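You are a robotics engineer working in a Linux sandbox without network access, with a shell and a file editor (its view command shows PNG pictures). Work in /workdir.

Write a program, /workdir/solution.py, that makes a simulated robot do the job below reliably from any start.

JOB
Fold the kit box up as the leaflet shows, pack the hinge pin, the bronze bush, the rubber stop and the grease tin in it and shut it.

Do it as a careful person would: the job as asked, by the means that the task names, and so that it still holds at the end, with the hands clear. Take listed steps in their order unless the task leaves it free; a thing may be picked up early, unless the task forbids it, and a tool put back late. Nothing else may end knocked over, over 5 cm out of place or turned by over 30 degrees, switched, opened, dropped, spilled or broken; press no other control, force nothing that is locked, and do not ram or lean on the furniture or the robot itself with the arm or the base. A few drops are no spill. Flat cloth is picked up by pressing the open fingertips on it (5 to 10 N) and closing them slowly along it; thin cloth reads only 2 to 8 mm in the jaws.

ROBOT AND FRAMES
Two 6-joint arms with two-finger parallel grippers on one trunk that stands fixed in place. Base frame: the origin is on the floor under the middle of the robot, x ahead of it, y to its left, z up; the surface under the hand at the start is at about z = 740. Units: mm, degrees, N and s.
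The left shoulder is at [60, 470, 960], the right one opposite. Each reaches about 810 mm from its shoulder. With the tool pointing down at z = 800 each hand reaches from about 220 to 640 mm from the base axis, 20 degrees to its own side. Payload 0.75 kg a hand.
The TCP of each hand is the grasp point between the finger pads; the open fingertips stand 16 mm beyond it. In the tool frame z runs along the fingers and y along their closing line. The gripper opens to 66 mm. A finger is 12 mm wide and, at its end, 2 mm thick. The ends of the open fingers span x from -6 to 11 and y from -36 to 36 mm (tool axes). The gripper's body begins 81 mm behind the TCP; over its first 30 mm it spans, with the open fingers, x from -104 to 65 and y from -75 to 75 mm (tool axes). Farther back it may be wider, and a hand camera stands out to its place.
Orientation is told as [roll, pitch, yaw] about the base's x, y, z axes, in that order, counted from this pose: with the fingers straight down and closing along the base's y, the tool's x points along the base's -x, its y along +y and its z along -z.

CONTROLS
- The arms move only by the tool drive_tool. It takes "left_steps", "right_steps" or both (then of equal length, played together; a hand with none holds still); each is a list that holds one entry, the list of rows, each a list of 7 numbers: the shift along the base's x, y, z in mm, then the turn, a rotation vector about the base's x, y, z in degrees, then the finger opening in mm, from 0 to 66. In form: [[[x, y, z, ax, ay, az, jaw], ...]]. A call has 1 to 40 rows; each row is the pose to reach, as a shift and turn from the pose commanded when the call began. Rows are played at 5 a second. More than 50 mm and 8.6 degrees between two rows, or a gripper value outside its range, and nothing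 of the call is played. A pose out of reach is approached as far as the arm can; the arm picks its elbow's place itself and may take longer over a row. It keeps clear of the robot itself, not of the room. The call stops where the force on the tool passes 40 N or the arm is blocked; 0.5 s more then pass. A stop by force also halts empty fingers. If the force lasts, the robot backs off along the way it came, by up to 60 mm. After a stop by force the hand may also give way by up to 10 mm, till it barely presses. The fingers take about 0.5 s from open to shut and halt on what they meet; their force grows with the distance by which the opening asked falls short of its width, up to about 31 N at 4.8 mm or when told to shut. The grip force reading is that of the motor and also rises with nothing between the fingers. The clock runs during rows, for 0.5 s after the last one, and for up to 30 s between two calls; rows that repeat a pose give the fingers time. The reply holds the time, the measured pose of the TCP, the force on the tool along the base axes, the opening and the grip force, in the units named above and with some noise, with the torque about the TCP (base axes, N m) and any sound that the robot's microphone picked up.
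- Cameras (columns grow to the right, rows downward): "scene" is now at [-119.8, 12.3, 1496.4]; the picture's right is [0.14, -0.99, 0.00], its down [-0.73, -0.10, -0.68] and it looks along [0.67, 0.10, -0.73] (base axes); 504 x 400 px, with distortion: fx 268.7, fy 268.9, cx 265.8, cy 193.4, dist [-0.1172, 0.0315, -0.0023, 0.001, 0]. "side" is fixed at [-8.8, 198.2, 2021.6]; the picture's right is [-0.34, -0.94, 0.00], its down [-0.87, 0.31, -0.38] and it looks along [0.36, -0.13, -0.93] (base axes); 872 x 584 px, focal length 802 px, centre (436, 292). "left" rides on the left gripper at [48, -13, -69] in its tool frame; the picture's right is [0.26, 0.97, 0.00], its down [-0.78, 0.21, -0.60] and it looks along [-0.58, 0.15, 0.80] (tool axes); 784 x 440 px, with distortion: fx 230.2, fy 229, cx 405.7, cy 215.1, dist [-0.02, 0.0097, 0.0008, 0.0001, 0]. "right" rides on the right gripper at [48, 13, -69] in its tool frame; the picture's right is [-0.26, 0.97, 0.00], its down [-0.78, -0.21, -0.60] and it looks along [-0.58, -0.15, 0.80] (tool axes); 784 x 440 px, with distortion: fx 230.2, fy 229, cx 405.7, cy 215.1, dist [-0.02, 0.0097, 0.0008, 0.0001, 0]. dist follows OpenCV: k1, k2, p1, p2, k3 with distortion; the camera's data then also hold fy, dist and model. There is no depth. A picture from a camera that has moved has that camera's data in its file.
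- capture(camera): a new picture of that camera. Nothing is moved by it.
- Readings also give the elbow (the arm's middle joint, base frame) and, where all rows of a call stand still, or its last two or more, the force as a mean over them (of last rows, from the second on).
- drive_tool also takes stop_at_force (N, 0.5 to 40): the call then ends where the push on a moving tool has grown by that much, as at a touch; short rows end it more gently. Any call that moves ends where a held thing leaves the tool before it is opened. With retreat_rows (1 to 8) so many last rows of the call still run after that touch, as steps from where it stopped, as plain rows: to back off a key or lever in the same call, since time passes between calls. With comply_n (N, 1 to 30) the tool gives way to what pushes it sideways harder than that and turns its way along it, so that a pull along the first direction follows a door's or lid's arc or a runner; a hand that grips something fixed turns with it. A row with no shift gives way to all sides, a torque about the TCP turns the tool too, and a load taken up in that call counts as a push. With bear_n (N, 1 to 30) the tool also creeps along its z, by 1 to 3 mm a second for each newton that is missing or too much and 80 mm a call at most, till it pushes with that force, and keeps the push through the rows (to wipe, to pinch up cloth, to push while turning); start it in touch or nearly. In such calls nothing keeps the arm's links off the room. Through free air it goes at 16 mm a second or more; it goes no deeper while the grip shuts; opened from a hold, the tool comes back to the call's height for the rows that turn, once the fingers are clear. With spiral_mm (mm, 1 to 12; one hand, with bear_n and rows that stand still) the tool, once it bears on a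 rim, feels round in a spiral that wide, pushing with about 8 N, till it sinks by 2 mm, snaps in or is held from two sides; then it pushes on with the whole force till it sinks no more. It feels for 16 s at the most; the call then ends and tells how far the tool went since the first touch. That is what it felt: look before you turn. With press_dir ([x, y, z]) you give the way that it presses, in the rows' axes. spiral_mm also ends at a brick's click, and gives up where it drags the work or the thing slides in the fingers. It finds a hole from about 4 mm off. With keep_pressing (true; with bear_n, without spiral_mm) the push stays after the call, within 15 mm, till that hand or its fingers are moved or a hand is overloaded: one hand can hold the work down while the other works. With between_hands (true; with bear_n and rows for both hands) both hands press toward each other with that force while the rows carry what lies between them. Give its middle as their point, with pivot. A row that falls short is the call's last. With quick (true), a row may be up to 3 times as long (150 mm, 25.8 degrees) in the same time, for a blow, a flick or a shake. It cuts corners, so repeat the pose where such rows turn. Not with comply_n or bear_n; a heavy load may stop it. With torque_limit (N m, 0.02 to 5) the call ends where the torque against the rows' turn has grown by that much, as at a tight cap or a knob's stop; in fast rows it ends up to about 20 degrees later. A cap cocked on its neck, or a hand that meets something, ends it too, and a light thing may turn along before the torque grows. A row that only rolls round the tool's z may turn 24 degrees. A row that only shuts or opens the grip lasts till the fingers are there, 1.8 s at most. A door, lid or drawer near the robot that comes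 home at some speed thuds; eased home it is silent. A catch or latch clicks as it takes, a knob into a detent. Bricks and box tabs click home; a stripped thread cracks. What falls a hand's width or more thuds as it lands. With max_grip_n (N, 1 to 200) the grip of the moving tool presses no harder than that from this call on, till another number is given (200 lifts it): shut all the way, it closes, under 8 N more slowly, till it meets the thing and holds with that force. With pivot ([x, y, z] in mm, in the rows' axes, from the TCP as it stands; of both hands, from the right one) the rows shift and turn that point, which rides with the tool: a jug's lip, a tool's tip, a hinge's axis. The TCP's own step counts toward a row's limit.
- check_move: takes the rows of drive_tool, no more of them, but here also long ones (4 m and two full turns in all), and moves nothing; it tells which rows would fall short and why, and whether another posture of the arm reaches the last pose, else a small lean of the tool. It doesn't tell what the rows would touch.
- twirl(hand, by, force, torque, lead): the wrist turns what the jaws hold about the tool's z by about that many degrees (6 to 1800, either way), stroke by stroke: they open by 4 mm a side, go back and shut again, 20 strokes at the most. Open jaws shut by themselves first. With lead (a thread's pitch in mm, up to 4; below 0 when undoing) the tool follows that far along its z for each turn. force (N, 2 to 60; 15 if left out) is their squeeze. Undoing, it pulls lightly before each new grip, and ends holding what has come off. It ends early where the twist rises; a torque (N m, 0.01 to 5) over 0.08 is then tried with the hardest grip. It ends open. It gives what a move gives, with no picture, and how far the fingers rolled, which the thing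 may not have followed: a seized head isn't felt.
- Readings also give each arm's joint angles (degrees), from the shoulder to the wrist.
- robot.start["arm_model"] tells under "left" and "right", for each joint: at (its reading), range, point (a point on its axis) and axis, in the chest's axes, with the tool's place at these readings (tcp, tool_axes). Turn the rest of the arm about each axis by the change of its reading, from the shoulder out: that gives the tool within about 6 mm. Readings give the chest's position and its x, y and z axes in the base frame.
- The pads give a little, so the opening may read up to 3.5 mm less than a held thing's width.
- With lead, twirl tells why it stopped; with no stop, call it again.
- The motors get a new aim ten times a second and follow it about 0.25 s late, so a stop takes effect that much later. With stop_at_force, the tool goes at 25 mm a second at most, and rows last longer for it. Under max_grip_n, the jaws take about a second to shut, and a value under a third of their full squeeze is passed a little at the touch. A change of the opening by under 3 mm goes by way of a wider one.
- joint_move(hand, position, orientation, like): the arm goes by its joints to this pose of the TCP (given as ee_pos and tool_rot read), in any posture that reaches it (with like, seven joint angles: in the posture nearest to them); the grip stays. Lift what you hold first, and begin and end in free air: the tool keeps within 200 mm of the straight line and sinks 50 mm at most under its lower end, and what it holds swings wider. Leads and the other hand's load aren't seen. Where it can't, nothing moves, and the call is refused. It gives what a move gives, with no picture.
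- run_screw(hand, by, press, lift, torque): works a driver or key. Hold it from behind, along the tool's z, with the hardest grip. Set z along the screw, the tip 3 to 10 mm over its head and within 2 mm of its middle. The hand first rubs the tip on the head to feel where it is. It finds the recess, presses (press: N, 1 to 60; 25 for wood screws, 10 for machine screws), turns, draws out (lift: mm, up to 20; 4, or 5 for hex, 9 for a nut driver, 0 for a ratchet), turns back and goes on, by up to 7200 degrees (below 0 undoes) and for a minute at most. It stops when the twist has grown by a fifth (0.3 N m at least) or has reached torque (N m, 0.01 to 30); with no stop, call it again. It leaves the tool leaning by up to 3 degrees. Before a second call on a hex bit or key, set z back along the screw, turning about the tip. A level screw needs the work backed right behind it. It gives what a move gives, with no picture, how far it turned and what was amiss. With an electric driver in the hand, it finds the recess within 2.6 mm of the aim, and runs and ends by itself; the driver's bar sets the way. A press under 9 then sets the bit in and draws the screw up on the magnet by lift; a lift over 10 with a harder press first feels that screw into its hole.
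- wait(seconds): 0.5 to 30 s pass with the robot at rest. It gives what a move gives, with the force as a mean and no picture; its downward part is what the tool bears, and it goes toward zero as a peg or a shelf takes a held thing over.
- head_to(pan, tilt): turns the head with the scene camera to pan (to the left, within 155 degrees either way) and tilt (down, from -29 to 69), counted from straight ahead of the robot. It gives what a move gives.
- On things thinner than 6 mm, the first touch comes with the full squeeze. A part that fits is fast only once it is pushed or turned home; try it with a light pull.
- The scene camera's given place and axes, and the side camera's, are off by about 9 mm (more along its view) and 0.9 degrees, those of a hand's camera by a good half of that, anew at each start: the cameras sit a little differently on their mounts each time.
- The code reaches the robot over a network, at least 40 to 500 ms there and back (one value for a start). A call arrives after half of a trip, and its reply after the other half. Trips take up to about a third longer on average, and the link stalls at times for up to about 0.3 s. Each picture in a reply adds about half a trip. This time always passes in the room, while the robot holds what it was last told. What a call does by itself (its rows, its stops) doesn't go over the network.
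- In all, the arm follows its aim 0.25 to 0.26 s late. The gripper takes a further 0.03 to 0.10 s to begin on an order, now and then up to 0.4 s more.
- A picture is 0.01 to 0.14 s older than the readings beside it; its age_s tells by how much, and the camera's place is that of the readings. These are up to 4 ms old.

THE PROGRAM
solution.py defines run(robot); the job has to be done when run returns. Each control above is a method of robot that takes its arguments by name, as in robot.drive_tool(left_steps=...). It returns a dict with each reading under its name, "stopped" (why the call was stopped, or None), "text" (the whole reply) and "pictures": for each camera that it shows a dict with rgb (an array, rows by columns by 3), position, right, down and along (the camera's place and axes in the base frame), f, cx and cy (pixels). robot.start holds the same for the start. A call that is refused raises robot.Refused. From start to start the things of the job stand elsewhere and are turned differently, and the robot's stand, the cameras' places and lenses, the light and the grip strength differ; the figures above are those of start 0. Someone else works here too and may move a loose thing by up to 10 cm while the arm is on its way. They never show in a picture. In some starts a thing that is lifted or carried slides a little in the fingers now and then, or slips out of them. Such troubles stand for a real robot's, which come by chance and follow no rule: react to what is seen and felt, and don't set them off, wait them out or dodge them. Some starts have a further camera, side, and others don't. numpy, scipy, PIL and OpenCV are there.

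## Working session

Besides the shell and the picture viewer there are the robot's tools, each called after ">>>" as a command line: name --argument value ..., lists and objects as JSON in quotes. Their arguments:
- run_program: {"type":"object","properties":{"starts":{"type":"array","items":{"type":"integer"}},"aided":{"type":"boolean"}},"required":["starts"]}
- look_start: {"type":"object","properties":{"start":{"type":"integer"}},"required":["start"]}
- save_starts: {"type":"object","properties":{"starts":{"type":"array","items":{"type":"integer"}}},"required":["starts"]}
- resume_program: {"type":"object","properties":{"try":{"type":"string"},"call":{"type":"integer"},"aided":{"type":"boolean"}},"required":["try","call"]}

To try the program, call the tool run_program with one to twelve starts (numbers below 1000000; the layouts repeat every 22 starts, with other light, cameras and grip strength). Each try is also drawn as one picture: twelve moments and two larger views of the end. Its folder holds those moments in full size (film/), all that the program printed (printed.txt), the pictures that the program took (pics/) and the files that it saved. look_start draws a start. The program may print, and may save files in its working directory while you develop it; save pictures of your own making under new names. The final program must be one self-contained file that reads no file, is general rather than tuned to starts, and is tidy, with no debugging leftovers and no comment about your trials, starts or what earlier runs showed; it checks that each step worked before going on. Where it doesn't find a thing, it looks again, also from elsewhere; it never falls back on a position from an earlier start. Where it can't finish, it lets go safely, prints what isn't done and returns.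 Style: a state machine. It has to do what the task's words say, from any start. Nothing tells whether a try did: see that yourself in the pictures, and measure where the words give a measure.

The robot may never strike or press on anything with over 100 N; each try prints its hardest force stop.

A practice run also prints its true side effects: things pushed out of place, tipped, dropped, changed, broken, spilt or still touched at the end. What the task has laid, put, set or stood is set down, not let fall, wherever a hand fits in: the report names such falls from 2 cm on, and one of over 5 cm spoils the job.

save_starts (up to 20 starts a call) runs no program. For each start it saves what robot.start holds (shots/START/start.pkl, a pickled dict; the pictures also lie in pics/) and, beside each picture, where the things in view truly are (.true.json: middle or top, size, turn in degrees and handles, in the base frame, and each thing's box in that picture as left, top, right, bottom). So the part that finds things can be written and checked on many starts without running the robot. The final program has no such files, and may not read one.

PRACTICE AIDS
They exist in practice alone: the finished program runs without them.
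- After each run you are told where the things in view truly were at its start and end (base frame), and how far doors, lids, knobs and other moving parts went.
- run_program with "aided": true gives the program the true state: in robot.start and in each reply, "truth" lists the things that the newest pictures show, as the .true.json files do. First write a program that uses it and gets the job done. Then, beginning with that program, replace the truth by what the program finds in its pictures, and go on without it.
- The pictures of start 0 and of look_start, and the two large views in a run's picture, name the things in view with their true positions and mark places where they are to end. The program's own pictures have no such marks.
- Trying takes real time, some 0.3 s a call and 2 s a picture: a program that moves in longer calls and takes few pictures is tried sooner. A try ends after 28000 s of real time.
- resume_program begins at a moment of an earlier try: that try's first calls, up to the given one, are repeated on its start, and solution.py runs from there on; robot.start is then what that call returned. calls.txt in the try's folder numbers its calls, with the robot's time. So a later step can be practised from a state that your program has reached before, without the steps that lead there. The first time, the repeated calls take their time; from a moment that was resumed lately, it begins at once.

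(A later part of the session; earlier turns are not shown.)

```bash
cd /workdir && cat src/00_head.py src/10_arm.py src/20_card.py
```

```text
"""Folds the kit box as its leaflet shows, packs the four parts and shuts the lid."""
from itertools import product

import cv2
import numpy as np
from scipy.ndimage import map_coordinates
from scipy.spatial import cKDTree
from scipy.spatial.distance import cdist
from scipy.spatial.transform import Rotation

TABLE = 740.0
UP = np.array([0.0, 0.0, 1.0])
RAD = np.pi / 180


class Trouble(Exception):
    """A step of the job could not be done."""


def vec(*values):
    return np.array(values, float)


def unit(v):
    return np.asarray(v, float) / np.linalg.norm(v, axis=-1, keepdims=True)


def sin(degrees):
    return np.sin(degrees * RAD)


def cos(degrees):
    return np.cos(degrees * RAD)


def turn(rotvec):
    """Rotation matrix of a rotation vector in degrees."""
    return cv2.Rodrigues(np.asarray(rotvec, float) * RAD)[0]


def rotvec(matrix):
    return Rotation.from_matrix(matrix).as_rotvec(degrees=True)


def wrap(degrees, period=360):
    return (degrees + period / 2) % period - period / 2


def sample(image, pixels):
    return map_coordinates(image, [pixels[..., 1], pixels[..., 0]], order=1, mode="nearest")


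# ---------------------------------------------------------------- arms

TIP = vec(4.1, 0, 16)
UPPER_ARM, FOREARM, HAND_LENGTH = np.hypot(59.55, 300), 300.0, 199.7
LINKS = np.array([[0, 0, 0], [59.55, 0, 300], [200, 0, 0], [100, 0, 0], [105, 0, 0], [94.7, 0, 0]])
FLANGE = np.array([[0, 0, 1], [0, 1, 0], [-1, 0, 0.0]])
DOWNWARD = np.diag([-1.0, 1, -1])
JOINT_RANGE = np.array([[-175, -104, 2, -175, -105, -175], [175, 70, 178, 175, 126, 175.0]])
FRICTION = vec(0.2, 0.62, 0.42, 0.11, 0.1, 0.3)
SAG = vec(0, 0.135, 0.16, 0.4, 0.3, 0)
STIFFNESS = vec(45, 260, 230, 55, 40, 15) * 1000 * RAD


class Pose:
    """Place of the point midway between the fingertips, the tool's axes, the jaw opening and the force to exert."""

    def __init__(self, tip, axes, jaw, push=(0, 0, 0)):
        self.tip, self.axes, self.jaw, self.push = np.asarray(tip, float), axes, float(jaw), np.asarray(push, float)

    @property
    def tcp(self):
        return self.tip - self.axes @ TIP

    def shifted(self, by):
        return Pose(self.tip + by, self.axes, self.jaw, self.push)

    def with_jaw(self, jaw):
        return Pose(self.tip, self.axes, jaw, self.push)

    def pushing(self, push=(0, 0, 0)):
        return Pose(self.tip, self.axes, self.jaw, push)

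    def toward(self, other, part):
        swing = rotvec(other.axes @ self.axes.T)
        return Pose(self.tip + part * (other.tip - self.tip), turn(swing * part) @ self.axes,
                    self.jaw + part * (other.jaw - self.jaw), self.push + part * (other.push - self.push))


def tool_axes(along, camera_side):
    """Tool axes with the fingers pointing `along` and the hand camera toward `camera_side`."""
    z = unit(along)
    y = unit(np.cross(z, camera_side))
    return np.stack([np.cross(y, z), y, z], 1)


class Arm:
    """Kinematics of one arm, and what is known of the errors of its readings."""

    def __init__(self, name, reply):
        self.name, self.side = name, 1 if name == "left" else -1
        self.shoulder = vec(60, 470 * self.side, 960)
        self.errors = np.zeros(18)
        self.mount_error = np.zeros(6)
        self.sliding = np.zeros(6)
        self.lag = np.zeros(6)
        self.read(reply)
        self.aim = self.joints.copy()
        self.command = self.goal = pose = self.pose
        picture = reply["pictures"][name]
        self.mount = (pose.axes.T @ (picture["position"] - pose.tcp),
                      pose.axes.T @ np.stack([picture[k] for k in ("right", "down", "along")], 1))

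    def read(self, reply):
        axes = Rotation.from_euler("xyz", reply[self.name + "_tool_rot"], degrees=True).as_matrix() * vec(-1, 1, -1)
        self.joints = self.solve(Pose(reply[self.name + "_ee_pos"] + axes @ TIP, axes, 0))
        self.opening = reply[self.name + "_opening"]
        self.force = np.array(reply.get(self.name + "_mean force", reply[self.name + "_ft_force"]))

    def chain(self, q):
        """Points on and directions of the joint axes, then the TCP and the tool's axes."""
        s = self.side
        local = np.array([[0, 0, -s], [0, 1, 0], [0, 1, 0], [-s, 0, 0], [0, 1, 0], [-s, 0, 0.0]])
        frame, at, points, axes = np.eye(3), self.shoulder, [], []
        for axis, angle, link in zip(local, q - vec(0, 0, 90, 0, 0, 0), LINKS):
            points.append(at)
            axes.append(frame @ axis)
            frame = frame @ turn(axis * angle)
            at = at + frame @ link
        return np.array(points), np.array(axes), at, frame @ FLANGE

    def pose_at(self, q, jaw):
        tcp, axes = self.chain(q)[2:]
        return Pose(tcp + axes @ TIP, axes, jaw)

    def solve(self, pose):
        """Joint angles for a pose; one beyond reach gives the stretched arm."""
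        wrist = pose.tcp - HAND_LENGTH * pose.axes[:, 2] - self.shoulder
        span = np.linalg.norm(wrist)
        heading = np.arctan2(wrist[1], wrist[0]) / RAD
        at_shoulder = np.arccos(min(1, (UPPER_ARM ** 2 + span ** 2 - FOREARM ** 2) / (2 * UPPER_ARM * span)))
        at_elbow = np.arccos(max(-1, (UPPER_ARM ** 2 + FOREARM ** 2 - span ** 2) / (2 * UPPER_ARM * FOREARM)))
        crook = np.arctan2(300, 59.55)
        lift = (crook - np.arcsin(wrist[2] / span) - at_shoulder) / RAD
        bend = 270 - (crook + at_elbow) / RAD
        m = (turn(UP * heading) @ turn([0, lift + bend - 90, 0])).T @ pose.axes @ FLANGE.T
        return vec(-self.side * heading, lift, bend, -self.side * np.arctan2(m[1, 0], -m[2, 0]) / RAD,
                   np.arccos(np.clip(m[0, 0], -1, 1)) / RAD, -self.side * np.arctan2(m[0, 1], m[0, 2]) / RAD)

    def room(self, pose):
        """Degrees to spare at the tightest joint, counting a stretched elbow and a straight wrist."""
        q = self.solve(pose)
        return min((q - JOINT_RANGE[0]).min(), (JOINT_RANGE[1] - q).min(), (q[2] - 18) / 2, q[4] - 8)

    def weight(self, q):
        """Torques of the arm's own weight about its joints."""
        points, axes, tcp, tool = self.chain(q)
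        hand = points[4] + 0.45 * (tcp - points[4]) - 15 * tool[:, 0]
        torque = np.zeros(6)
        for joints, mass, centre in ((2, 0.8, points[1:3].mean(0)), (4, 0.75, points[[2, 4]].mean(0)), (6, 1.0, hand)):
            moment = np.cross(centre - points[:joints], -0.00981 * mass * UP)
            torque[:joints] += (axes[:joints] * moment).sum(1)
        return torque

    def error_basis(self, q):
        """Joint errors per unit of offset, of play and of bending under the arm's own weight."""
        torque = self.weight(q)
        return np.hstack([np.eye(6), np.diag(np.tanh(torque / 0.08)), np.diag(torque)])

    def true_joints(self, q):
        return q + self.error_basis(q) @ self.errors

    @property
    def pose(self):
        """Where the hand truly is."""
        return self.pose_at(self.true_joints(self.joints), self.opening)

    def levers(self, pose):
        """Joint torques per unit of force at the fingertips."""
        points, axes = self.chain(self.solve(pose))[:2]
        return np.cross(axes, pose.tip - points)

    def command_for(self, pose):
        """The pose to ask for next, so that the hand truly comes to `pose`."""
        q = self.solve(pose)
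        q = q - self.error_basis(q - self.errors[:6]) @ self.errors + self.levers(pose) @ pose.push / STIFFNESS
        self.sliding = np.clip(self.sliding + (q + self.lag - self.aim) / 0.2, -1, 1)
        self.aim, self.goal = q + self.lag, pose
        return self.pose_at(self.aim + FRICTION * self.sliding - SAG * self.weight(q), pose.jaw)

    def miss(self):
        """The way from where the fingertips are to where they were sent."""
        return self.goal.tip - self.pose.tip

    def force_for(self, way):
        """The force that bends the arm by that way."""
        levers = self.levers(self.goal)
        return np.linalg.solve(levers.T @ (levers * RAD / STIFFNESS[:, None]), way)

    def learn_lag(self, gain):
        """In free air: takes note of how far the joints fell short."""
        self.lag = self.lag + gain * np.clip(self.aim - self.lag - self.joints, -1.5, 1.5)


class Body:
    """Moves the two arms along lists of true poses."""

    def __init__(self, robot):
        self.robot = robot
        self.left, self.right = Arm("left", robot.start), Arm("right", robot.start)
        self.arms = (self.left, self.right)
        self.heard, self.slipped = "", False

    def take(self, reply):
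        for arm in self.arms:
            arm.read(reply)
        self.heard += reply["text"]
        self.slipped = "left the tool" in reply["text"]
        SPY.calls.append({a.name: dict(n=SPY.n, t=reply["t"], q=a.joints, aim=a.aim, cmd=a.solve(a.command), s=a.sliding, F=a.force, T=reply[a.name + '_ft_torque'], P=(a.command.tip, a.command.axes), lag=a.lag.copy(), jaw=a.opening) for a in self.arms})  # DEV

    def play(self, tracks, **options):
        """Plays one pose a row for each arm in `tracks`; tells whether all rows were played."""
        length = max(map(len, tracks.values()))
        rows = {arm: [] for arm in tracks}
        for i in range(length):
            last = {arm: rows[arm][-1] if rows[arm] else arm.command for arm in tracks}
            ahead = {arm: arm.command_for(track[min(i, len(track) - 1)]) for arm, track in tracks.items()}
            parts = max(steps_between(last[arm], ahead[arm], 45, 8.4) for arm in tracks)
            for arm in tracks:
                rows[arm] += [last[arm].toward(ahead[arm], k / parts) for k in range(1, parts + 1)]
        for first in range(0, max(map(len, rows.values())), 40):
            steps = {}
            for arm in tracks:
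                chunk, base = rows[arm][first:first + 40], arm.command
                steps[arm.name + "_steps"] = [[np.r_[p.tcp - base.tcp, rotvec(p.axes @ base.axes.T),
                                                     np.clip(p.jaw, 0, 66)].round(3).tolist() for p in chunk]]
                arm.command = chunk[-1]
            reply = self.robot.drive_tool(**steps, **options)
            self.take(reply)
            if reply["stopped"] or "out of reach" in reply["text"]:
                for arm in tracks:
                    arm.aim, arm.sliding = arm.joints + arm.lag, np.zeros(6)
                    arm.command = arm.pose_at(arm.joints, arm.goal.jaw)
                    arm.goal = arm.pose.with_jaw(arm.goal.jaw)
                return False
        return True

    def move(self, arm, poses, step=20, rest=1, **options):
        """Goes through the poses in straight lines, `step` mm a row."""
        return self.play({arm: straight(arm.goal, poses, step) + [poses[-1]] * rest}, **options)

    def go(self, arm, pose):
        """Goes through free air by the joints, after which the commanded pose is known exactly."""
        command = arm.command_for(pose)
        angles = Rotation.from_matrix(command.axes @ DOWNWARD).as_euler("xyz", degrees=True)
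        self.take(self.robot.joint_move(hand=arm.name, position=command.tcp.tolist(), orientation=angles.tolist()))
        arm.command = command

    def wait(self, seconds):
        self.take(self.robot.wait(seconds=seconds))

    def settle(self, arm, within=2.0):
        """In free air: makes up for what the hand fell short of its goal."""
        for _ in range(4):
            if np.linalg.norm(arm.miss()) < within:
                break
            arm.learn_lag(0.6)
            self.play({arm: [arm.goal]})

    def follow(self, arm, poses, step=6, most=10, only=1):
        """Goes through the poses against what resists, pushing harder as the hand falls behind."""
        extra = np.zeros(3)
        for pose in poses:
            while not self.move(arm, [pose.pushing(pose.push + extra)], step, rest=0):
                if not self.slipped:
                    return False
            SPY.trace(arm)  # DEV
            extra = extra + 0.7 * arm.force_for(arm.miss() * only) * only
            extra *= min(1, most / np.linalg.norm(extra))
        return True


def steps_between(a, b, step, swing=7.5):
    return max(1, int(np.ceil(np.linalg.norm(b.tip - a.tip) / step)),
               int(np.ceil(np.linalg.norm(rotvec(b.axes @ a.axes.T)) / swing)))


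def straight(start, poses, step):
    track = []
    for a, b in zip([start] + poses, poses):
        count = steps_between(a, b, step)
        track += [a.toward(b, k / count) for k in range(1, count + 1)]
    return track


def swung(arm, start, end, step=35):
    """A track with the fingertips on a straight line and the wrist turning the way its joints allow."""
    first, last = arm.solve(start), arm.solve(end)
    count = max(steps_between(start, end, step, 6.5), int(np.ceil(np.abs(last - first).max() / 9)))
    track = []
    for part in np.arange(1, count + 1) / count:
        pose = arm.pose_at(first + part * (last - first), end.jaw)
        level = start.tip[2] + part * (end.tip[2] - start.tip[2])
        track.append(pose.shifted(UP * max(0, level - pose.tip[2])))
    return track


# ---------------------------------------------------------------- the card

HALF = 1.5


def mirrored(half):
    return half + [(-u, v) for u, v in half[::-1]]


def panel_table():
    """Name: (parent, a point of the crease, way from the crease into the panel, outline).

    Flat-card coordinates: u away from the robot, v toward the lid, from the floor's middle."""
    table = {
        "floor": (None, (0, 0), (0, 1), mirrored([(91.5, -76.5), (91.5, 76.5)])),
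        "front": ("floor", (0, -76.5), (0, -1), mirrored([(93, -125.5), (93, -76.5)])),
        "rim": ("front", (0, -125.5), (0, -1), mirrored([(89, -132.5), (89, -125.5)])),
        "inner": ("rim", (0, -132.5), (0, -1), mirrored([(86.5, -178), (89, -132.5)])),
        "back": ("floor", (0, 76.5), (0, 1), mirrored([(91.5, 76.5), (91.5, 125.5)])),
        "lid": ("back", (0, 125.5), (0, 1), mirrored([(88, 125.5), (88, 268.5)])),
        "flap": ("lid", (0, 268.5), (0, 1), mirrored([(83, 268.5), (71, 308.5)])),
    }
    for name, s in (("near", -1), ("far", 1)):
        for part, parent, crease, way, outline in (
                ("side", "floor", (91.5, 0), (1, 0), [(91.5, -73), (141, -73), (141, 73), (91.5, 73)]),
                ("front ear", name + " side", (117, -73), (0, -1),
                 [(95, -133), (129.5, -133), (139.5, -114), (139.5, -73), (95, -73)]),
                ("back ear", name + " side", (117, 73), (0, 1),
                 [(95, 73), (139.5, 73), (139.5, 110), (129.5, 129), (95, 129)]),
                ("wing", "lid", (87, 197), (1, 0),
                 [(87, 131.3), (100, 135.3), (110, 144.5), (119, 158.5), (128.3, 176), (128.3, 246.3), (87, 261.3)])):
            table[f"{name} {part}"] = (parent, (s * crease[0], crease[1]), (s * way[0], way[1]),
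                                       [(s * u, v) for u, v in outline][::s])
    return table


class Panel:
    """One stiff piece of the card, with points along its cut edges."""

    def __init__(self, name, parent, crease, way, outline):
        self.name, self.parent = name, parent
        self.crease, self.way = vec(*crease, 0), vec(*way, 0)
        self.axis = np.cross(self.way, UP)
        self.corners = np.array([(u, v, 0.0) for u, v in outline])
        self.sides = np.roll(self.corners, -1, 0) - self.corners
        self.normals = np.cross(unit(self.sides), UP)
        self.depth, self.width = np.ptp(self.corners @ self.way), np.ptp(self.corners @ self.axis)

    def covers(self, points, margin=0.0):
        return (points @ self.normals.T - (self.corners * self.normals).sum(1)).max(-1) < margin

    def border(self, spacing):
        points, normals = [], []
        for corner, side, normal in zip(self.corners, self.sides, self.normals):
            length = np.linalg.norm(side)
            for along in np.arange(3, length - 2, spacing):
                points.append(corner + side * along / length)
                normals.append(normal)
        points, normals = np.array(points), np.array(normals)
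        if self.name == "inner":
            points[(normals[:, 1] < -0.9) & (np.abs(np.abs(points[:, 0]) - 50.5) < 17), 1] -= 3
        return points, normals


PANELS = {name: Panel(name, *row) for name, row in panel_table().items()}
CREASES = [name for name in PANELS if name != "floor"]


def card_edges(spacing=4):
    """Points on all panel borders: their panel, place, outward normal and whether they lie on a crease."""
    owner, points, normals, creased = [], [], [], []
    for index, panel in enumerate(PANELS.values()):
        at, out = panel.border(spacing)
        shared = np.zeros(len(at), bool)
        for child in PANELS.values():
            if child.parent == panel.name:
                shared |= child.covers(at + 0.5 * out)
        at, out = at[~shared], out[~shared]
        owner += [index] * len(at)
        points.append(at)
        normals.append(out)
        creased.append((out @ panel.way < -0.99) & (panel.parent is not None))
    return np.array(owner), np.vstack(points), np.vstack(normals), np.concatenate(creased)


EDGE_OWNER, EDGE_POINTS, EDGE_NORMALS, EDGE_CREASED = card_edges()


class Card:
    """Where the card lies and how far each crease is folded; `hand` is -1 with the lid to the right."""

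    def __init__(self, x, y, yaw, hand):
        self.state = np.r_[x, y, yaw, np.zeros(len(CREASES))]
        self.hand = hand

    def __getitem__(self, crease):
        return self.state[3 + CREASES.index(crease)]

    def __setitem__(self, crease, angle):
        self.state[3 + CREASES.index(crease)] = angle

    def folded(self, angles=()):
        """A copy with some creases at other angles."""
        other = Card(0, 0, 0, self.hand)
        other.state = self.state.copy()
        for crease, angle in dict(angles).items():
            other[crease] = angle
        return other

    @property
    def axes(self):
        return turn(UP * self.state[2]) * vec(1, self.hand, 1)

    def at(self, u, v, height):
        """Base-frame place of a point given from the floor's middle and above the table."""
        return vec(*self.state[:2], TABLE) + self.axes @ vec(u, v, height)

    def frames(self):
        """For each panel the (matrix, shift) that takes its flat coordinates to the base frame."""
        frames = {"floor": (self.axes, self.at(0, 0, HALF))}
        for name, angle in zip(CREASES, self.state[3:]):
            panel = PANELS[name]
            matrix, shift = frames[panel.parent]
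            fold = turn(panel.axis * angle)
            frames[name] = (matrix @ fold, shift + matrix @ (panel.crease - fold @ panel.crease))
        return frames

    def point(self, name, u, v, lift=0.0):
        matrix, shift = self.frames()[name]
        return matrix @ vec(u, v, lift) + shift

    def edges(self):
        """Edge points, their outward normals and their panels' face normals in the base frame."""
        matrices, shifts = (np.array(x)[EDGE_OWNER] for x in zip(*self.frames().values()))
        return (np.einsum("nij,nj->ni", matrices, EDGE_POINTS) + shifts,
                np.einsum("nij,nj->ni", matrices, EDGE_NORMALS), matrices[:, :, 2])

    def hits(self, eye, points, margin=0.0):
        """Per panel and point: how far beyond the point the sight line meets that panel (inf if not)."""
        rays = points - eye
        distance = np.linalg.norm(rays, axis=1)
        beyond = []
        for name, (matrix, shift) in self.frames().items():
            origin, way = (eye - shift) @ matrix, rays @ matrix
            reach = -origin[2] / (way[:, 2] + 1e-9)
            met = PANELS[name].covers(origin + reach[:, None] * way, margin) & (reach > 0)
            beyond.append(np.where(met, (reach - 1) * distance, np.inf))
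        return np.array(beyond)

    def motions(self, points, owner):
        """How the points move per unit of each state variable."""
        moves = np.zeros((len(self.state), len(points), 3))
        moves[0, :, 0] = moves[1, :, 1] = 1
        moves[2] = np.cross(UP, points - self.at(0, 0, 0)) * RAD
        frames = self.frames()
        for index, name in enumerate(PANELS):
            mine = owner == index
            while name != "floor":
                panel, (matrix, shift) = PANELS[name], frames[name]
                moves[3 + CREASES.index(name), mine] = self.hand * RAD * np.cross(
                    matrix @ panel.axis, points[mine] - matrix @ panel.crease - shift)
                name = panel.parent
        return moves
```

```bash
cd /workdir && cat src/25_room.py src/35_moves.py
```

```text
# ---------------------------------------------------------------- clearances

PLINTH_FRONT, PLINTH_TOP = 180, 881
FINGER_SECTIONS = ((16, (-1, 9.3), (0, 1.5)), (-22, (-14, 17), (3, 16)), (-45, (-21, 22), (5, 27)), (-78, (-33, 28), (5, 31)))


def block(xs, ys, zs, spacing=18):
    axes = [np.linspace(low, high, int((high - low) / spacing) + 2) for low, high in (xs, ys, zs)]
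    return np.stack(np.meshgrid(*axes), -1).reshape(-1, 3)


def finger_points():
    depth, widths, thickness = (np.array(column)[::-1] for column in zip(*FINGER_SECTIONS))
    return np.array([(x, np.interp(z, depth, y), z) for z in np.arange(16, -79, -4.0) for y in thickness.T
                     for x in np.linspace(*(np.interp(z, depth, w) for w in widths.T), 3)])


FINGER = finger_points()
HAND_BODY = np.vstack([block((-38, 22), (-75, 75), (-110, -81)), block((-104, -45), (-22, 22), (-138, -100)),
                       block((-22, 22), (-30, 30), (-218, -110)), block((38, 64), (-24, 24), (-90, -64))])


def hand_points(pose):
    """Points on the fingers and on the gripper's body, in the base frame."""
    finger = FINGER + vec(0, pose.jaw / 2, 0)
    return [points @ pose.axes.T + pose.tcp for points in (np.vstack([finger, finger * vec(1, -1, 1)]), HAND_BODY)]


def gap_between(a, b):
    return cdist(np.vstack(hand_points(a)), np.vstack(hand_points(b))).min()


def gap_to_plinth(pose):
    points = np.vstack(hand_points(pose))
    return np.maximum(points[:, 0] - PLINTH_FRONT, points[:, 2] - PLINTH_TOP).min()


def gaps_to_card(points, card):
    """The least distance of the points from each panel's surface."""
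    gaps = {}
    for name, (matrix, shift) in card.frames().items():
        panel, local = PANELS[name], (points - shift) @ matrix
        outside = (local @ panel.normals.T - (panel.corners * panel.normals).sum(1)).max(1)
        gaps[name] = np.hypot(np.maximum(outside, 0), local[:, 2]).min() - HALF
    return gaps


# ---------------------------------------------------------------- folding moves

CREASE_TORQUE = 1.0
U, V = vec(1, 0, 0), vec(0, 1, 0)


def ray(degrees):
    return vec(cos(degrees), sin(degrees))


class Stance:
    """Poses of a hand whose fingers close across a crease, told by distance from the crease and height.

    `camera` is the hand camera's side in card coordinates; the fingers point `lean` degrees away from it."""

    def __init__(self, card, panel, along, camera, lean):
        self.card, self.panel, self.camera, self.lean = card, PANELS[panel], camera, lean
        self.origin, self.outward = self.panel.crease + along * np.abs(self.panel.axis), self.panel.way

    def pose(self, out, height, roll=0, jaw=66, finger=0, along=0, push=(0, 0)):
        """`finger` is 1 to place the outer fingertip, -1 the inner one. A roll above 0 lowers the outer finger."""
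        outward, camera = self.card.axes @ self.outward, self.card.axes @ self.camera
        down = -UP * cos(roll) - outward * sin(roll)
        tip = self.card.at(*self.origin) + out * outward + (height + 5 * abs(sin(self.lean))) * UP + along * camera
        return Pose(tip - finger * jaw / 2 * (outward * cos(roll) - UP * sin(roll)),
                    tool_axes(down * cos(self.lean) - camera * sin(self.lean), camera), jaw, push[0] * outward + push[1] * UP)

    def place(self, pose, finger=0):
        """Distance from the crease, height and way along the crease of a fingertip."""
        outward, closing = self.card.axes @ self.outward, pose.axes[:, 1]
        tip = pose.tip + finger * np.sign(closing @ outward) * closing * pose.jaw / 2 - self.card.at(*self.origin)
        return vec(tip @ outward, tip[2] - 5 * abs(sin(self.lean)), tip @ self.card.axes @ self.camera)


def pressing(card, u, v, heading, tilt, spin):
    """Shut fingers on the card, the hand leaning toward `heading` (0: away from the robot, 90: toward the lid)."""
    frame = turn(UP * heading) @ turn([0, tilt, 0]) @ turn(UP * spin)
    return Pose(card.at(u, v, 4 + 5 * sin(tilt) * abs(cos(spin))), tool_axes(card.axes @ -frame[:, 2], card.axes @ frame[:, 0]), 0)


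def fold_path(stance, angles, roll):
    """The outer finger carries the panel's free edge round its crease."""
    panel, poses = stance.panel, []
    for angle in angles:
        bite = np.interp(angle, (25, 80, 110), (12, 15, 11))
        tip = vec(0, HALF) + panel.depth * ray(angle) + HALF * ray(angle - 90) - bite * ray(max(angle, 85 - roll))
        force = CREASE_TORQUE * panel.width * min(1, (angle - 20) / 90) / (panel.depth - bite)
        poses.append(stance.pose(*tip, roll, 66, 1, push=force * ray(angle + 90)))
    return poses


def ear_path(stance):
    """The outer fingertip sweeps an ear round its crease, low down, so that the side wall hardly gives way."""
    poses = [stance.pose(42, 16, 3, 66, 1, 36)]
    for angle in (-15, 5, 25, 45, 70, 95, 120, 140, 155, 155):
        out, along = vec(1, 0) + 44 * ray(90 + angle) + (2 + 5 * sin(angle)) * ray(angle)
        pose = stance.pose(out, 16, np.interp(angle, (30, 120), (3, -14)), np.interp(angle, (0, 45, 95, 140), (62, 36, 26, 0)), 1, along)
        poses.append(pose.pushing(-1.2 * stance.card.axes @ (stance.outward * cos(angle) + stance.camera * sin(angle))))
    return poses


def lift_path(stance, angles):
    """The fingers hold the flap and carry back wall and lid round the back crease."""
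    poses = []
    for angle in angles:
        slope = 52 + 0.55 * angle
        poses.append(stance.pose(*(vec(0, HALF) + 192 * ray(angle) + 15 * ray(slope)), 90 - slope, 0))
    return poses


def shut_path(stance, angles):
    """The shut fingers get under the lid's end and push it up and over; the angles add up back wall and lid."""
    poses = []
    for angle in angles:
        roll = np.interp(angle, (10, 30, 80, 150), (42, 70, 70, 20))
        end = vec(0, HALF) + 49 * ray(min(angle, 90)) + 143 * ray(angle) + 3 * ray(angle - 90)
        bite = np.interp(angle, (10, 30), (22, 38))
        poses.append(stance.pose(*(end - bite * ray(max(angle, 105 - roll))), roll, 0))
    return poses


def roll_pose(stance, front, rim, inner, lever, roll, wall=None, push=(0, 0)):
    """The inner finger on the inner wall, `lever` from its crease; the outer one behind a front wall at `wall` degrees."""
    slope = front + rim + inner
    edge = vec(0, HALF) + 49 * ray(front) + 7 * ray(front + rim) + 45.5 * ray(slope) + HALF * ray(slope - 90)
    tip = edge - (45.5 - lever) * ray(max(slope, 113 - roll))
    jaw = 0 if wall is None else (HALF - (tip - (0, HALF)) @ ray(wall - 90)) / (ray(-roll) @ ray(wall - 90))
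    return stance.pose(*tip, roll, jaw, -1, push=push)


def raise_path(stance):
    """The shut fingers get under the inner wall's edge and carry the front wall up."""
    return [stance.pose(112, 2.5, 35, 0), stance.pose(99, 3, 35, 0)] + [
        roll_pose(stance, front, 15, inner, 32, 35, None, (-1.2, lift)) for front, inner, lift in (
            (0, 13, 2), (3, 37, 2), (18, 49, 1), (42, 49, 0), (62, 45, 0), (77, 40, -1), (88, 36, -1))]


def roll_path(stance):
    """The inner finger pushes close to the rim and drags inward, so that the stiff rim folds before the inner wall."""
    return [roll_pose(stance, front, rim, inner, 12, roll, wall, (-inward, -down)) for front, rim, inner, roll, wall, inward, down in (
        (55, 5, 25, 40, None, 0, 0), (72, 8, 28, 40, 55, 2, 0), (88, 10, 32, 38, 75, 3, 2), (90, 14, 42, 35, 78, 7, 6),
        (90, 25, 48, 35, 78, 8, 9), (90, 40, 48, 35, 78, 7, 10), (90, 55, 48, 35, 80, 5, 10), (90, 70, 48, 35, 84, 3, 11),
        (90, 82, 50, 35, 88, 1, 12), (90, 90, 54, 35, 90, 0, 12))]
```

```bash
cd /workdir && cat src/40_job.py exp/dev.py exp/e9.py
```

```text
# ---------------------------------------------------------------- the job

def leaning(arm, heading, tilt, spin=0.0):
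    """Tool axes leaning `tilt` from upright toward `heading` (0: to the other arm, 90: away from the robot)."""
    s = arm.side
    return turn(UP * s * (heading - 90)) @ turn([0, -tilt, 0]) @ DOWNWARD @ turn(UP * s * spin)


class Job:
    def __init__(self, robot):
        self.robot, self.body = robot, Body(robot)
        self.card = None

    def picture(self, camera):
        picture = self.robot.capture(camera=camera)["pictures"][camera]
        SPY.log.append(dict(camera=camera, picture=picture, n=SPY.n, true=dict(SPY.fresh), angles=SPY.angles(self.card.hand if self.card else 1), state=None if self.card is None else self.card.state.copy(), hand=self.card and self.card.hand, arms={a.name: (a.joints, a.opening, a.errors, a.mount_error, a.mount) for a in self.body.arms}))  # DEV
        return picture

    def swing(self, goals):
        return self.body.play({arm: swung(arm, arm.goal, pose) + [pose] for arm, pose in goals.items()})

    def parked(self, arm):
        return Pose(vec(300, 330 * arm.side, 960), leaning(arm, 45, 0), 66)

    def survey(self):
        body = self.body
        for arm in body.arms:
            body.go(arm, self.parked(arm))
        self.robot.head_to(pan=0, tilt=52)
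        scene = View(self.picture("scene"))
        self.card, score = find_flat(scene)
        middle = self.card.at(0, 64, 0)
        pictures = {arm: [] for arm in body.arms}
        for arm in body.arms:
            for ahead, aside, height, *lean in ((-60, 170, 150, 35, 0, 0), (50, 170, 120, -10, 20, 0), (0, 200, 80, 0, 30, 0),
                                                (-30, 60, 110, 10, 30, -80), (-120, 100, 110, 60, 15, 0), (10, 90, 130, 40, 20, 70)):
                pose = Pose(middle + vec(ahead, aside * arm.side, height), leaning(arm, *lean), 66)
                for _ in range(15):
                    if arm.room(pose) < 5:
                        pose = pose.shifted(15 * unit((arm.shoulder - pose.tip) * vec(1, 1, 0)))
                self.swing({arm: pose})
                arm.learn_lag(0.25)
                pictures[arm].append(self.picture(arm.name))
            self.swing({arm: self.parked(arm)})
        for _ in range(2):
            counts = calibrate(body.arms, pictures, self.card)
        note(counts, self.card.state[:3], [(a.errors, a.mount_error, a.lag) for a in body.arms], SPY.tell())  # DEV
        for arm in body.arms:
            arm.goal = arm.pose.with_jaw(66)
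        self.lid_arm, self.front_arm = body.arms[::self.card.hand]

    def other(self, arm):
        return self.body.left if arm is self.body.right else self.body.right

    def own_side(self, arm):
        """The way to the arm's end of the card, in card coordinates."""
        return V if arm is self.lid_arm else -V

    def standoff(self, arm, pose):
        back = self.card.axes @ self.own_side(arm) * 50
        return pose.pushing().shifted(back + UP * max(0, TABLE + 100 - pose.tip[2]))

    def come_near(self, goals):
        """Brings hands over the poses where they are to work and looks at the card from there."""
        self.swing({arm: self.standoff(arm, pose) for arm, pose in goals.items()})
        for arm in goals:
            arm.learn_lag(0.3)
        self.look(goals)

    def descend(self, arm, pose, gap=0):
        """Comes down on a pose from above and stops `gap` over it."""
        pose = pose.pushing().shifted(UP * gap)
        self.body.move(arm, [pose.shifted(UP * max(0, TABLE + 75 - pose.tip[2])), pose])
        self.body.settle(arm)

    def withdraw(self, *arms):
        tracks = {}
        for arm in arms:
            free = arm.pose.with_jaw(arm.goal.jaw)
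            above = free.shifted(UP * max(20, TABLE + 75 - free.tip[2]))
            tracks[arm] = straight(arm.goal, [free, above, self.standoff(arm, above)], 20)
        self.body.play(tracks)

    def holding(self, arm, u, v, tilt=35):
        side = self.own_side(arm)[1]
        return pressing(self.card, u, v, 90 * side, tilt, 90 * side)

    def steadying(self, arm, u, v, path, angles=()):
        """A pose that presses on the card near (u, v), clear of its raised panels and of the other hand's path."""
        side, card = self.own_side(arm)[1], self.card.folded(angles)
        if v > 76:
            card = card.folded({"back": 0, "lid": 0})
        worker = cKDTree(np.vstack([points for pose in path for points in hand_points(pose)]))
        best = (-np.inf, None)
        for du, dv, heading, tilt in product((-20, 0, 20), (-25, 0, 25), (70, 90, 110), (20, 28, 35, 42)):
            pose = pressing(card, u + du, v + dv, heading * side, tilt, 90 * side)
            points = np.vstack(hand_points(pose))
            raised = [gap for name, gap in gaps_to_card(points[points[:, 2] > TABLE + 20], card).items()]
            clear = min(worker.query(points, distance_upper_bound=40)[0].min() - 10, *raised, 3 * arm.room(pose), 14)
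            score = clear - np.hypot(du, dv) / 10 - abs(heading - 90) / 30 - tilt / 30
            best = max(best, (score, pose), key=lambda entry: entry[0])
        return best[1]

    def hold(self, arm, pose, force=18, against=(0, 0, 0)):
        self.descend(arm, pose, 6)
        self.body.move(arm, [pose.pushing(-3 * UP), pose.pushing(-force * UP + against)], step=4, rest=0)

    def drag(self, place):
        """Slides the card over the table with a fingertip of each hand."""
        spots = {self.front_arm: -30, self.lid_arm: 170}
        self.come_near({arm: self.holding(arm, 0, v, 25) for arm, v in spots.items()})
        for arm, v in spots.items():
            self.hold(arm, self.holding(arm, 0, v, 25), 7)
        start = self.card.state[:3].copy()
        count = int(np.abs((place - start) * vec(1, 1, 3)).max() / 7) + 2
        tracks = {arm: [arm.goal] for arm in spots}
        for part in np.arange(1, count + 1) / count:
            self.card.state[:3] = start + part * (place - start)
            for arm, v in spots.items():
                pose = self.holding(arm, 0, v, 25)
                tracks[arm].append(pose.pushing(2 * unit(pose.tip - tracks[arm][-1].tip) - 7 * UP))
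        self.body.play(tracks)
        self.withdraw(*spots)

    def stance(self, arm, panel, along, camera, path, least=0):
        """The stance with the least lean from which the arm reaches all of `path(stance)`."""
        for lean in np.arange(least, 43, 2.0):
            stance = Stance(self.card, panel, along, camera, lean)
            if min(arm.room(pose) for pose in path(stance)) > 3:
                return stance
        raise Trouble(f"the {panel} is out of reach")

    def loosen(self, arm, panel, along, camera, level=3.0):
        """Pinches a flat panel's edge against a finger that presses beyond its crease, and rolls the hand to lift it.

        Tells whether the edge stayed in the fingers to the end."""
        body, start = self.body, PANELS[panel].depth - 62
        stance = self.stance(arm, panel, along, camera, lambda s: [s.pose(start, -15, level, 66, -1)])

        def pinch(inner, roll, span):
            return stance.pose(inner, 3.5, roll, span, -1, push=(0, np.interp(roll, (-36, -15), (-16, -21))))

        self.come_near({arm: pinch(start, level, 66)})
        self.hold(arm, pinch(start, level, 66), 21)
        t = self.brief(arm, stance)  # DEV
        body.play({arm: [arm.goal.with_jaw(53)] * 4}, max_grip_n=11)
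        t += self.brief(arm, stance)  # DEV
        inner, span = stance.place(arm.pose, -1)[0], arm.opening
        rolls = np.r_[level - 1, 1, 0, -2:-37:-2.6]
        body.play({arm: [pinch(inner, roll, span - roll ** 2 / 260).with_jaw(38 if roll < 1 else 53) for roll in rolls]})
        t += self.brief(arm, stance)  # DEV
        held = arm.opening > 42
        body.move(arm, [arm.pose.with_jaw(arm.opening + 6)], max_grip_n=200)
        note(panel, stance.lean, t, held, SPY.angles(self.card.hand).get(panel))  # DEV
        self.withdraw(arm)
        return held

    def overfold(self, arm, panel, along, camera, least, angle, spot, dwell):
        """Folds a loosened panel far enough over, and for long enough, that it springs back to upright."""
        helper, angles = self.other(arm), np.r_[24:135:15, 140, angle, angle, angle]

        def poses(stance):
            return [stance.pose(stance.panel.depth + 6, 4, 0, 66, 1)] + fold_path(stance, angles, 0)

        stance = self.stance(arm, panel, along, camera, poses, least)
        self.come_near({arm: poses(stance)[0], helper: self.holding(helper, *spot)})
        path = poses(stance)
        hold = self.steadying(helper, *spot, path, {panel: angle})
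        self.hold(helper, hold, against=1.5 * unit((path[6].tip - hold.tip) * vec(1, 1, 0)))
        SPY.stance = stance  # DEV
        self.descend(arm, path[0])
        self.body.follow(arm, path[1:], most=20)
        self.body.wait(dwell)
        self.say(f"over {stance.lean}", arm, stance)  # DEV
        self.body.move(arm, fold_path(stance, np.linspace(angle, 0.5 * angle, 6), 0), step=10)
        self.say("rest", arm, stance)  # DEV
        if "side" in panel:
            self.body.move(arm, [stance.pose(-15, 36, 0, 30, -1), stance.pose(8, 36, 0, 20, -1)], step=8)
        self.withdraw(arm)
        self.withdraw(helper)

    def fold_ear(self, arm, side, spot):
        helper, camera = self.other(arm), self.own_side(arm)
        stance = self.stance(arm, side + " side", 73 * camera[1], camera, ear_path, 22)
        self.come_near({arm: ear_path(stance)[0], helper: self.holding(helper, *spot)})
        path = ear_path(stance)
        self.hold(helper, self.steadying(helper, *spot, path))
        self.descend(arm, path[0])
        SPY.stance = stance  # DEV
        self.body.follow(arm, path[1:])
        self.say(f"ear {stance.lean}", arm, stance)  # DEV
        self.body.move(arm, path[:-7:-1], step=10, rest=0)
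        self.withdraw(arm)
        self.withdraw(helper)

    def stand_sides(self):
        arm, helper, stance = self.front_arm, self.lid_arm, Stance(self.card, "front", 0, -U, 0)
        self.come_near({arm: raise_path(stance)[0], helper: self.holding(helper, 0, 30)})
        self.hold(helper, self.holding(helper, 0, 30), against=self.card.axes @ V * -3)
        for side in (1, -1):
            self.descend(arm, stance.pose(-25, 32, 35, 0, along=128 * side))
            self.body.follow(arm, [stance.pose(-25, 32, 35, 0, along=way * side) for way in (108, 101, 101)])
            self.body.move(arm, [stance.pose(-25, height, 35, 0, along=120 * side) for height in (32, 75)])

    def roll_front(self):
        arm, helper, stance = self.front_arm, self.lid_arm, Stance(self.card, "front", 0, -U, 0)
        self.withdraw(helper); self.hold(helper, self.holding(helper, 0, 60, 38), against=self.card.axes @ V * -2)  # DEV
        self.look([arm])
        SPY.stance = stance  # DEV
        path = roll_path(stance)
        self.body.move(arm, [stance.pose(62, 42, 40, 0)])
        self.body.settle(arm)
        self.body.follow(arm, path[:3])
        self.body.follow(arm, path[3:], only=UP)

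    def press_rim(self):
        arm, helper, stance = self.front_arm, self.lid_arm, Stance(self.card, "front", 0, -U, 0)
        height = stance.place(arm.pose, 1)[1]
        for roll in (35, 28, 21, 14, 7, 0, -7):
            self.body.follow(arm, [stance.pose(1.5, height, roll, arm.opening, 1, push=(0, -8)).with_jaw(0)])
            self.body.wait(1)
            self.say(f"roll {roll}", arm, stance)  # DEV
        self.body.wait(5)
        self.say("later", arm, stance)  # DEV
        self.body.move(arm, [stance.pose(0, 30, 10, 66), stance.pose(15, 75, 20, 66)], rest=2)
        self.withdraw(arm)
        self.withdraw(helper)

    def raise_back(self):
        arm, helper, stance = self.lid_arm, self.front_arm, Stance(self.card, "back", 0, -U, 0)

        def start():
            return lift_path(stance, [0])[0].shifted(self.card.axes @ V * 25).with_jaw(34)

        self.come_near({arm: start(), helper: self.holding(helper, 0, 10, 30)})
        self.hold(helper, self.holding(helper, 0, 10, 30))
        self.descend(arm, start())
        path = lift_path(stance, np.arange(0, 91, 6))
        self.body.move(arm, [path[0].with_jaw(34), path[0]], step=6, rest=3)
        self.say("gripped", arm, stance)  # DEV
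        self.body.move(arm, path)
        self.say("up", arm, stance)  # DEV
        self.body.move(arm, path[::-1])
        self.say("down", arm, stance)  # DEV
        self.body.move(arm, [path[2], path[2].with_jaw(34), path[2].with_jaw(34).shifted(self.card.axes @ V * 30)], step=8)
        self.withdraw(arm)
        self.withdraw(helper)

    def shut(self):
        arm, helper, stance = self.lid_arm, self.front_arm, Stance(self.card, "back", 0, -U, 0)
        front = Stance(self.card, "front", 0, -U, 0)
        begin = self.card["back"] + self.card["lid"] * 0.75

        def start():
            return shut_path(stance, [begin])[0].shifted(self.card.axes @ V * 30)

        self.come_near({arm: start(), helper: front.pose(-3.5, 22, 0, 36)})
        self.descend(helper, front.pose(-3.5, 22, 0, 36))
        self.body.move(helper, [helper.goal.with_jaw(0)], rest=3)
        self.descend(arm, start())
        for angles in ((begin, begin + 8, 40, 55), (70, 85, 100), (110, 120)):
            self.body.move(arm, shut_path(stance, angles), step=10)
            self.say("shut", arm, stance)  # DEV
        self.body.move(helper, [front.pose(-3.5, 22, 0, 30), front.pose(10, 70, 20, 30), front.pose(20, 70, 35, 0), front.pose(3, 30, 35, 0)], step=10)
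        for angles in ((130, 140, 150), (160,), (165,), (170,), (175,), (180,), (183,)):
            self.body.move(arm, shut_path(stance, angles), step=8)
            self.say("shut", arm, stance)  # DEV
        self.robot.wait(seconds=5)
        self.withdraw(arm)
        self.withdraw(helper)


import pickle, time, traceback
np.set_printoptions(suppress=True, linewidth=220, precision=1)
_NOTES = []
def note(*a):
    _NOTES.append(" ".join(f"{x:.1f}" if isinstance(x, float) else str(x) for x in a))
    if globals().get("OFFLINE"): print(_NOTES[-1])
class Spy:
    def __init__(s, robot):
        s._r = robot; s.start = robot.start; s.Refused = robot.Refused; s.log = []; s.true = {}; s.n = 0; s.calls = []; s.abort = True; s.marks = {}; s.t = 0; s._eat(robot.start)
        global SPY; SPY = s
        if globals().get("RESUME"):
            dummy = dict(position=np.zeros(3), right=vec(1, 0, 0), down=vec(0, 1, 0), along=UP)
            s.start = dict(s.start if "left_ee_pos" in s.start else robot.wait(seconds=0.5), pictures=dict(left=dummy, right=dummy))
    def _eat(s, r):
        s.fresh = {t["name"]: t for t in r.get("truth") or []}; s.true.update(s.fresh)
    def __getattr__(s, k):
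        def f(**kw):
            r = getattr(s._r, k)(**kw); s.n += 1; s._eat(r); s.last = r; s.t = r.get('t', s.t)
            if k != "check_move":
                for l in r["text"].split("\n"):
                    if not l.startswith(("t:", "left_", "right_", "chest", "head", "taken", "stops so far", "left joints allow", "right joints allow")): note(f"   !call {s.n}:", l[:200])
                if s.abort and (r['stopped'] and 'left the tool' not in r['text'] or 'out of reach' in r['text']): raise RuntimeError('stop')
            return r
        return f
    def angles(s, hand=1):
        out = {}
        for n, t in s.fresh.items():
            if "now" in t:
                n = n[8:].replace("left", "near" if hand > 0 else "far").replace("right", "far" if hand > 0 else "near").replace("lid wing", "wing").replace("lid flap", "flap").replace("wall top", "rim").replace(" wall", "")
                out[n] = t["now"]
        return out
    def tell(s, hand=1):
        b = s.fresh.get("kit box", {})
        return f"#{s.n} box {b.get('centre')} {b.get('yaw')} tilt {b.get('tilt')} " + " ".join(f"{k}={v:.0f}" for k, v in sorted(s.angles(hand).items()) if abs(v) > 1.5)
    def save(s):
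        pickle.dump(s.log, open("log.pkl", "wb")); pickle.dump(s.calls, open("calls.pkl", "wb")); open("notes.txt", "w").write("\n".join(_NOTES) + "\n")
def vet(arm, poses, other=None):
    return f"room {min(arm.room(p) for p in poses):.0f} q {arm.solve(poses[0]).round()} plinth {min(gap_to_plinth(p) for p in poses):.0f} table {min(hand_points(p)[1][:,2].min()-TABLE for p in poses):.0f}" + (f" hand {min(gap_between(p, other) for p in poses):.0f}" if other else "")
def mark(job, name):
    """Saves the job's state so that a later try can resume here."""
    def plain(o):
        if isinstance(o, Arm): return ("Arm", o.name)
        if isinstance(o, (Pose, Card)): return (type(o).__name__, dict(o.__dict__))
        if isinstance(o, dict): return ("dict", {k: plain(v) for k, v in o.items()})
        return ("", o)
    state = dict(job={k: plain(v) for k, v in job.__dict__.items() if k not in ("robot", "body")},
                 **{a.name: {k: plain(v) for k, v in a.__dict__.items()} for a in job.body.arms})
    SPY.marks[name] = (SPY.n, pickle.dumps(state)); note(f"== {name} @{SPY.n} t={SPY.t}", SPY.tell(job.card.hand if job.card else 1))
    pickle.dump(SPY.marks, open("marks.pkl", "wb"))
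def restore(job, blob=None):
    blob = blob or globals().get("RESUME")
    if not blob: return None
    import base64
    name, SPY.n, state = pickle.loads(base64.b64decode(blob)); state = pickle.loads(state)
    def rich(o):
        kind, v = o
        if kind == "Arm": return getattr(job.body, v)
        if kind == "dict": return {k: rich(x) for k, x in v.items()}
        if kind:
            x = globals()[kind].__new__(globals()[kind]); x.__dict__.update(v); return x
        return v
    for o, key in ((job, "job"), (job.body.left, "left"), (job.body.right, "right")):
        o.__dict__.update({k: rich(v) for k, v in state[key].items()})
    return name
def _say(j, tag, arm, stance):
    note(f"{tag} {stance.place(arm.pose, -1).round()} j{arm.opening:.0f} m{(arm.miss() @ j.card.axes).round()}", SPY.tell(j.card.hand, True))
Job.say = _say
def _brief(j, arm, st):
    o, i = st.place(arm.pose, 1), st.place(arm.pose, -1)
    return f"|{o[0] - st.panel.depth:+.0f} {i[0]:.0f} dh{o[1] - i[1]:.1f} F{arm.force[2]:.0f} "
Job.brief = _brief
def _trace(s, arm):
    st = s.__dict__.get("stance")
    if st and st.panel.name in s.traced: note(f"  . {st.place(arm.pose, 1).round()} j{arm.opening:.0f} m{(arm.miss() @ st.card.axes).round()} p{(arm.goal.push @ st.card.axes).round()}", s.tell(st.card.hand, True))
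Spy.traced = ()
Spy.trace = _trace
def _tell(s, hand=1, changes=False):
    b = s.fresh.get("kit box"); a = s.angles(hand); old = s.__dict__.setdefault("told", {})
    show = {k: v for k, v in a.items() if abs(v - (old.get(k, 0) if changes else 0)) > 1.5}; old.update(show if changes else a)
    short = lambda k: "".join(w[0] for w in k.split()) if " " in k else k
    return f"#{s.n} " + (f"box {b['centre'][0]:.0f},{b['centre'][1]:.0f},{b['yaw']:.0f} " + (f"TILT {b['tilt']} " if b['tilt'] else "") if b else "") + " ".join(f"{short(k)}={v:.0f}" for k, v in sorted(show.items()))
Spy.tell = _tell
CENTRES = {"floor": (0, 0), "front": (0, -101), "rim": (0, -129), "inner": (0, -156.5), "back": (0, 101), "lid": (0, 197), "flap": (0, 288.5)}
for _n, _s in (("near", -1), ("far", 1)): CENTRES.update({_n + " side": (116.2 * _s, 0), _n + " front ear": (116.3 * _s, -103), _n + " back ear": (116.3 * _s, 101), _n + " wing": (105 * _s, 201)})
def true_card(fresh, guess):
    from scipy.optimize import least_squares
    c = guess.folded(); seen = {}
    for n, t in fresh.items():
        if "now" in t or n == "kit box":
            n = n[8:].replace("left", "near" if c.hand > 0 else "far").replace("right", "far" if c.hand > 0 else "near").replace("lid wing", "wing").replace("lid flap", "flap").replace("wall top", "rim").replace(" wall", "") or "floor"
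            if "ear" not in n and "wing" not in n: seen[n] = t["centre"]
            if n != "floor": c[n] = t["now"]
    def res(x):
        c.state[:3] = x; f = c.frames()
        return np.concatenate([(f[n][0] @ vec(*CENTRES[n], 0) + f[n][1] - p)[:2] for n, p in seen.items()] + [(x - guess.state[:3]) * 1e-3])
    res(least_squares(res, guess.state[:3]).x); return c
def _look(j, arms):
    for arm in j.body.arms: j.picture(arm.name)
    c = true_card(SPY.fresh, j.card); dx, dy, dyaw = j.frame_error
    c.state[:2] = (turn(UP * dyaw) @ vec(*c.state[:2], 0))[:2] + (dx, dy); c.state[2] += dyaw
    j.card.state[:] = c.state
def frame_error(j):
    c = true_card(SPY.true, j.card); dyaw = j.card.state[2] - c.state[2]
    j.frame_error = (*(j.card.state[:2] - (turn(UP * dyaw) @ vec(*c.state[:2], 0))[:2]), dyaw)
if not hasattr(Job, "look"): Job.look = _look
def plan(j):
    b=j.body
    F=lambda: j.front_arm; L=lambda: j.lid_arm
    def park(a): j.swing({a:j.parked(a)})
    def centre(x,y,yaw=0):
        place=vec(x,y*j.card.hand,yaw*j.card.hand)
        for _ in range(3):
            j.look(b.arms)
            if np.abs((j.card.state[:3]-place)*vec(1,1,3)).max()<12: break
            j.drag(place)
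    def crack(arm,name,*a):
        for _ in range(4):
            j.loosen(arm,name,*a); j.look([arm])
            if j.card[name]>(7 if name=='inner' else 12): break
    return dict(
     survey=lambda:(j.survey(),frame_error(j)),
     drag=lambda:centre(410,-65),
     c_fs=lambda:(park(L()),crack(F(),'far side',-60,-V)),
     c_ns=lambda:crack(F(),'near side',-15,-V),
     c_in=lambda:crack(F(),'inner',0,-U),
     drag1=lambda:centre(415,-30),
     c_fw=lambda:(park(F()),crack(L(),'far wing',30,V)),
     c_nw=lambda:crack(L(),'near wing',15,V),
     c_fl=lambda:crack(L(),'flap',0,-U),
     drag2=lambda:centre(415,-30),
     o_ns=lambda:j.overfold(F(),'near side',-15,-V,20,154,(45,35),12),
     o_fs=lambda:j.overfold(F(),'far side',-15,-V,20,154,(-40,35),12),
     e_nb=lambda:j.fold_ear(L(),'near',(10,0)),
     e_fb=lambda:j.fold_ear(L(),'far',(-10,10)),
     e_nf=lambda:j.fold_ear(F(),'near',(0,10)),
     e_ff=lambda:j.fold_ear(F(),'far',(0,10)),
     up=lambda:j.stand_sides(),
     roll=lambda:j.roll_front(),
     rim=lambda:j.press_rim(),
     back=lambda:j.raise_back(),
     drag3=lambda:centre(410,-130),
     o_nw=lambda:j.overfold(L(),'near wing',20,V,20,160,(40,150),20),
     o_fw=lambda:j.overfold(L(),'far wing',20,V,20,160,(-30,150),20),
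     o_fl=lambda:j.overfold(L(),'flap',0,-U,0,170,(0,135),30),
     drag4=lambda:centre(400,-40),
     shut=lambda:j.shut(),
     end=lambda:(j.robot.wait(seconds=10),j.look(b.arms),note(SPY.tell(j.card.hand))))
def run(robot):
    j=Job(Spy(robot)); steps=plan(j)
    try:
        at=restore(j); names=list(steps)
        for n in names[names.index(at) if at else 0:]:
            if n!='survey': mark(j,n)
            if n==UNTIL: break
            SPY.traced=dict(roll=('front',)).get(n,())
            steps[n]()
    except Exception: note(traceback.format_exc(limit=-4)[-200:])
    finally: SPY.save()
UNTIL='back'
```

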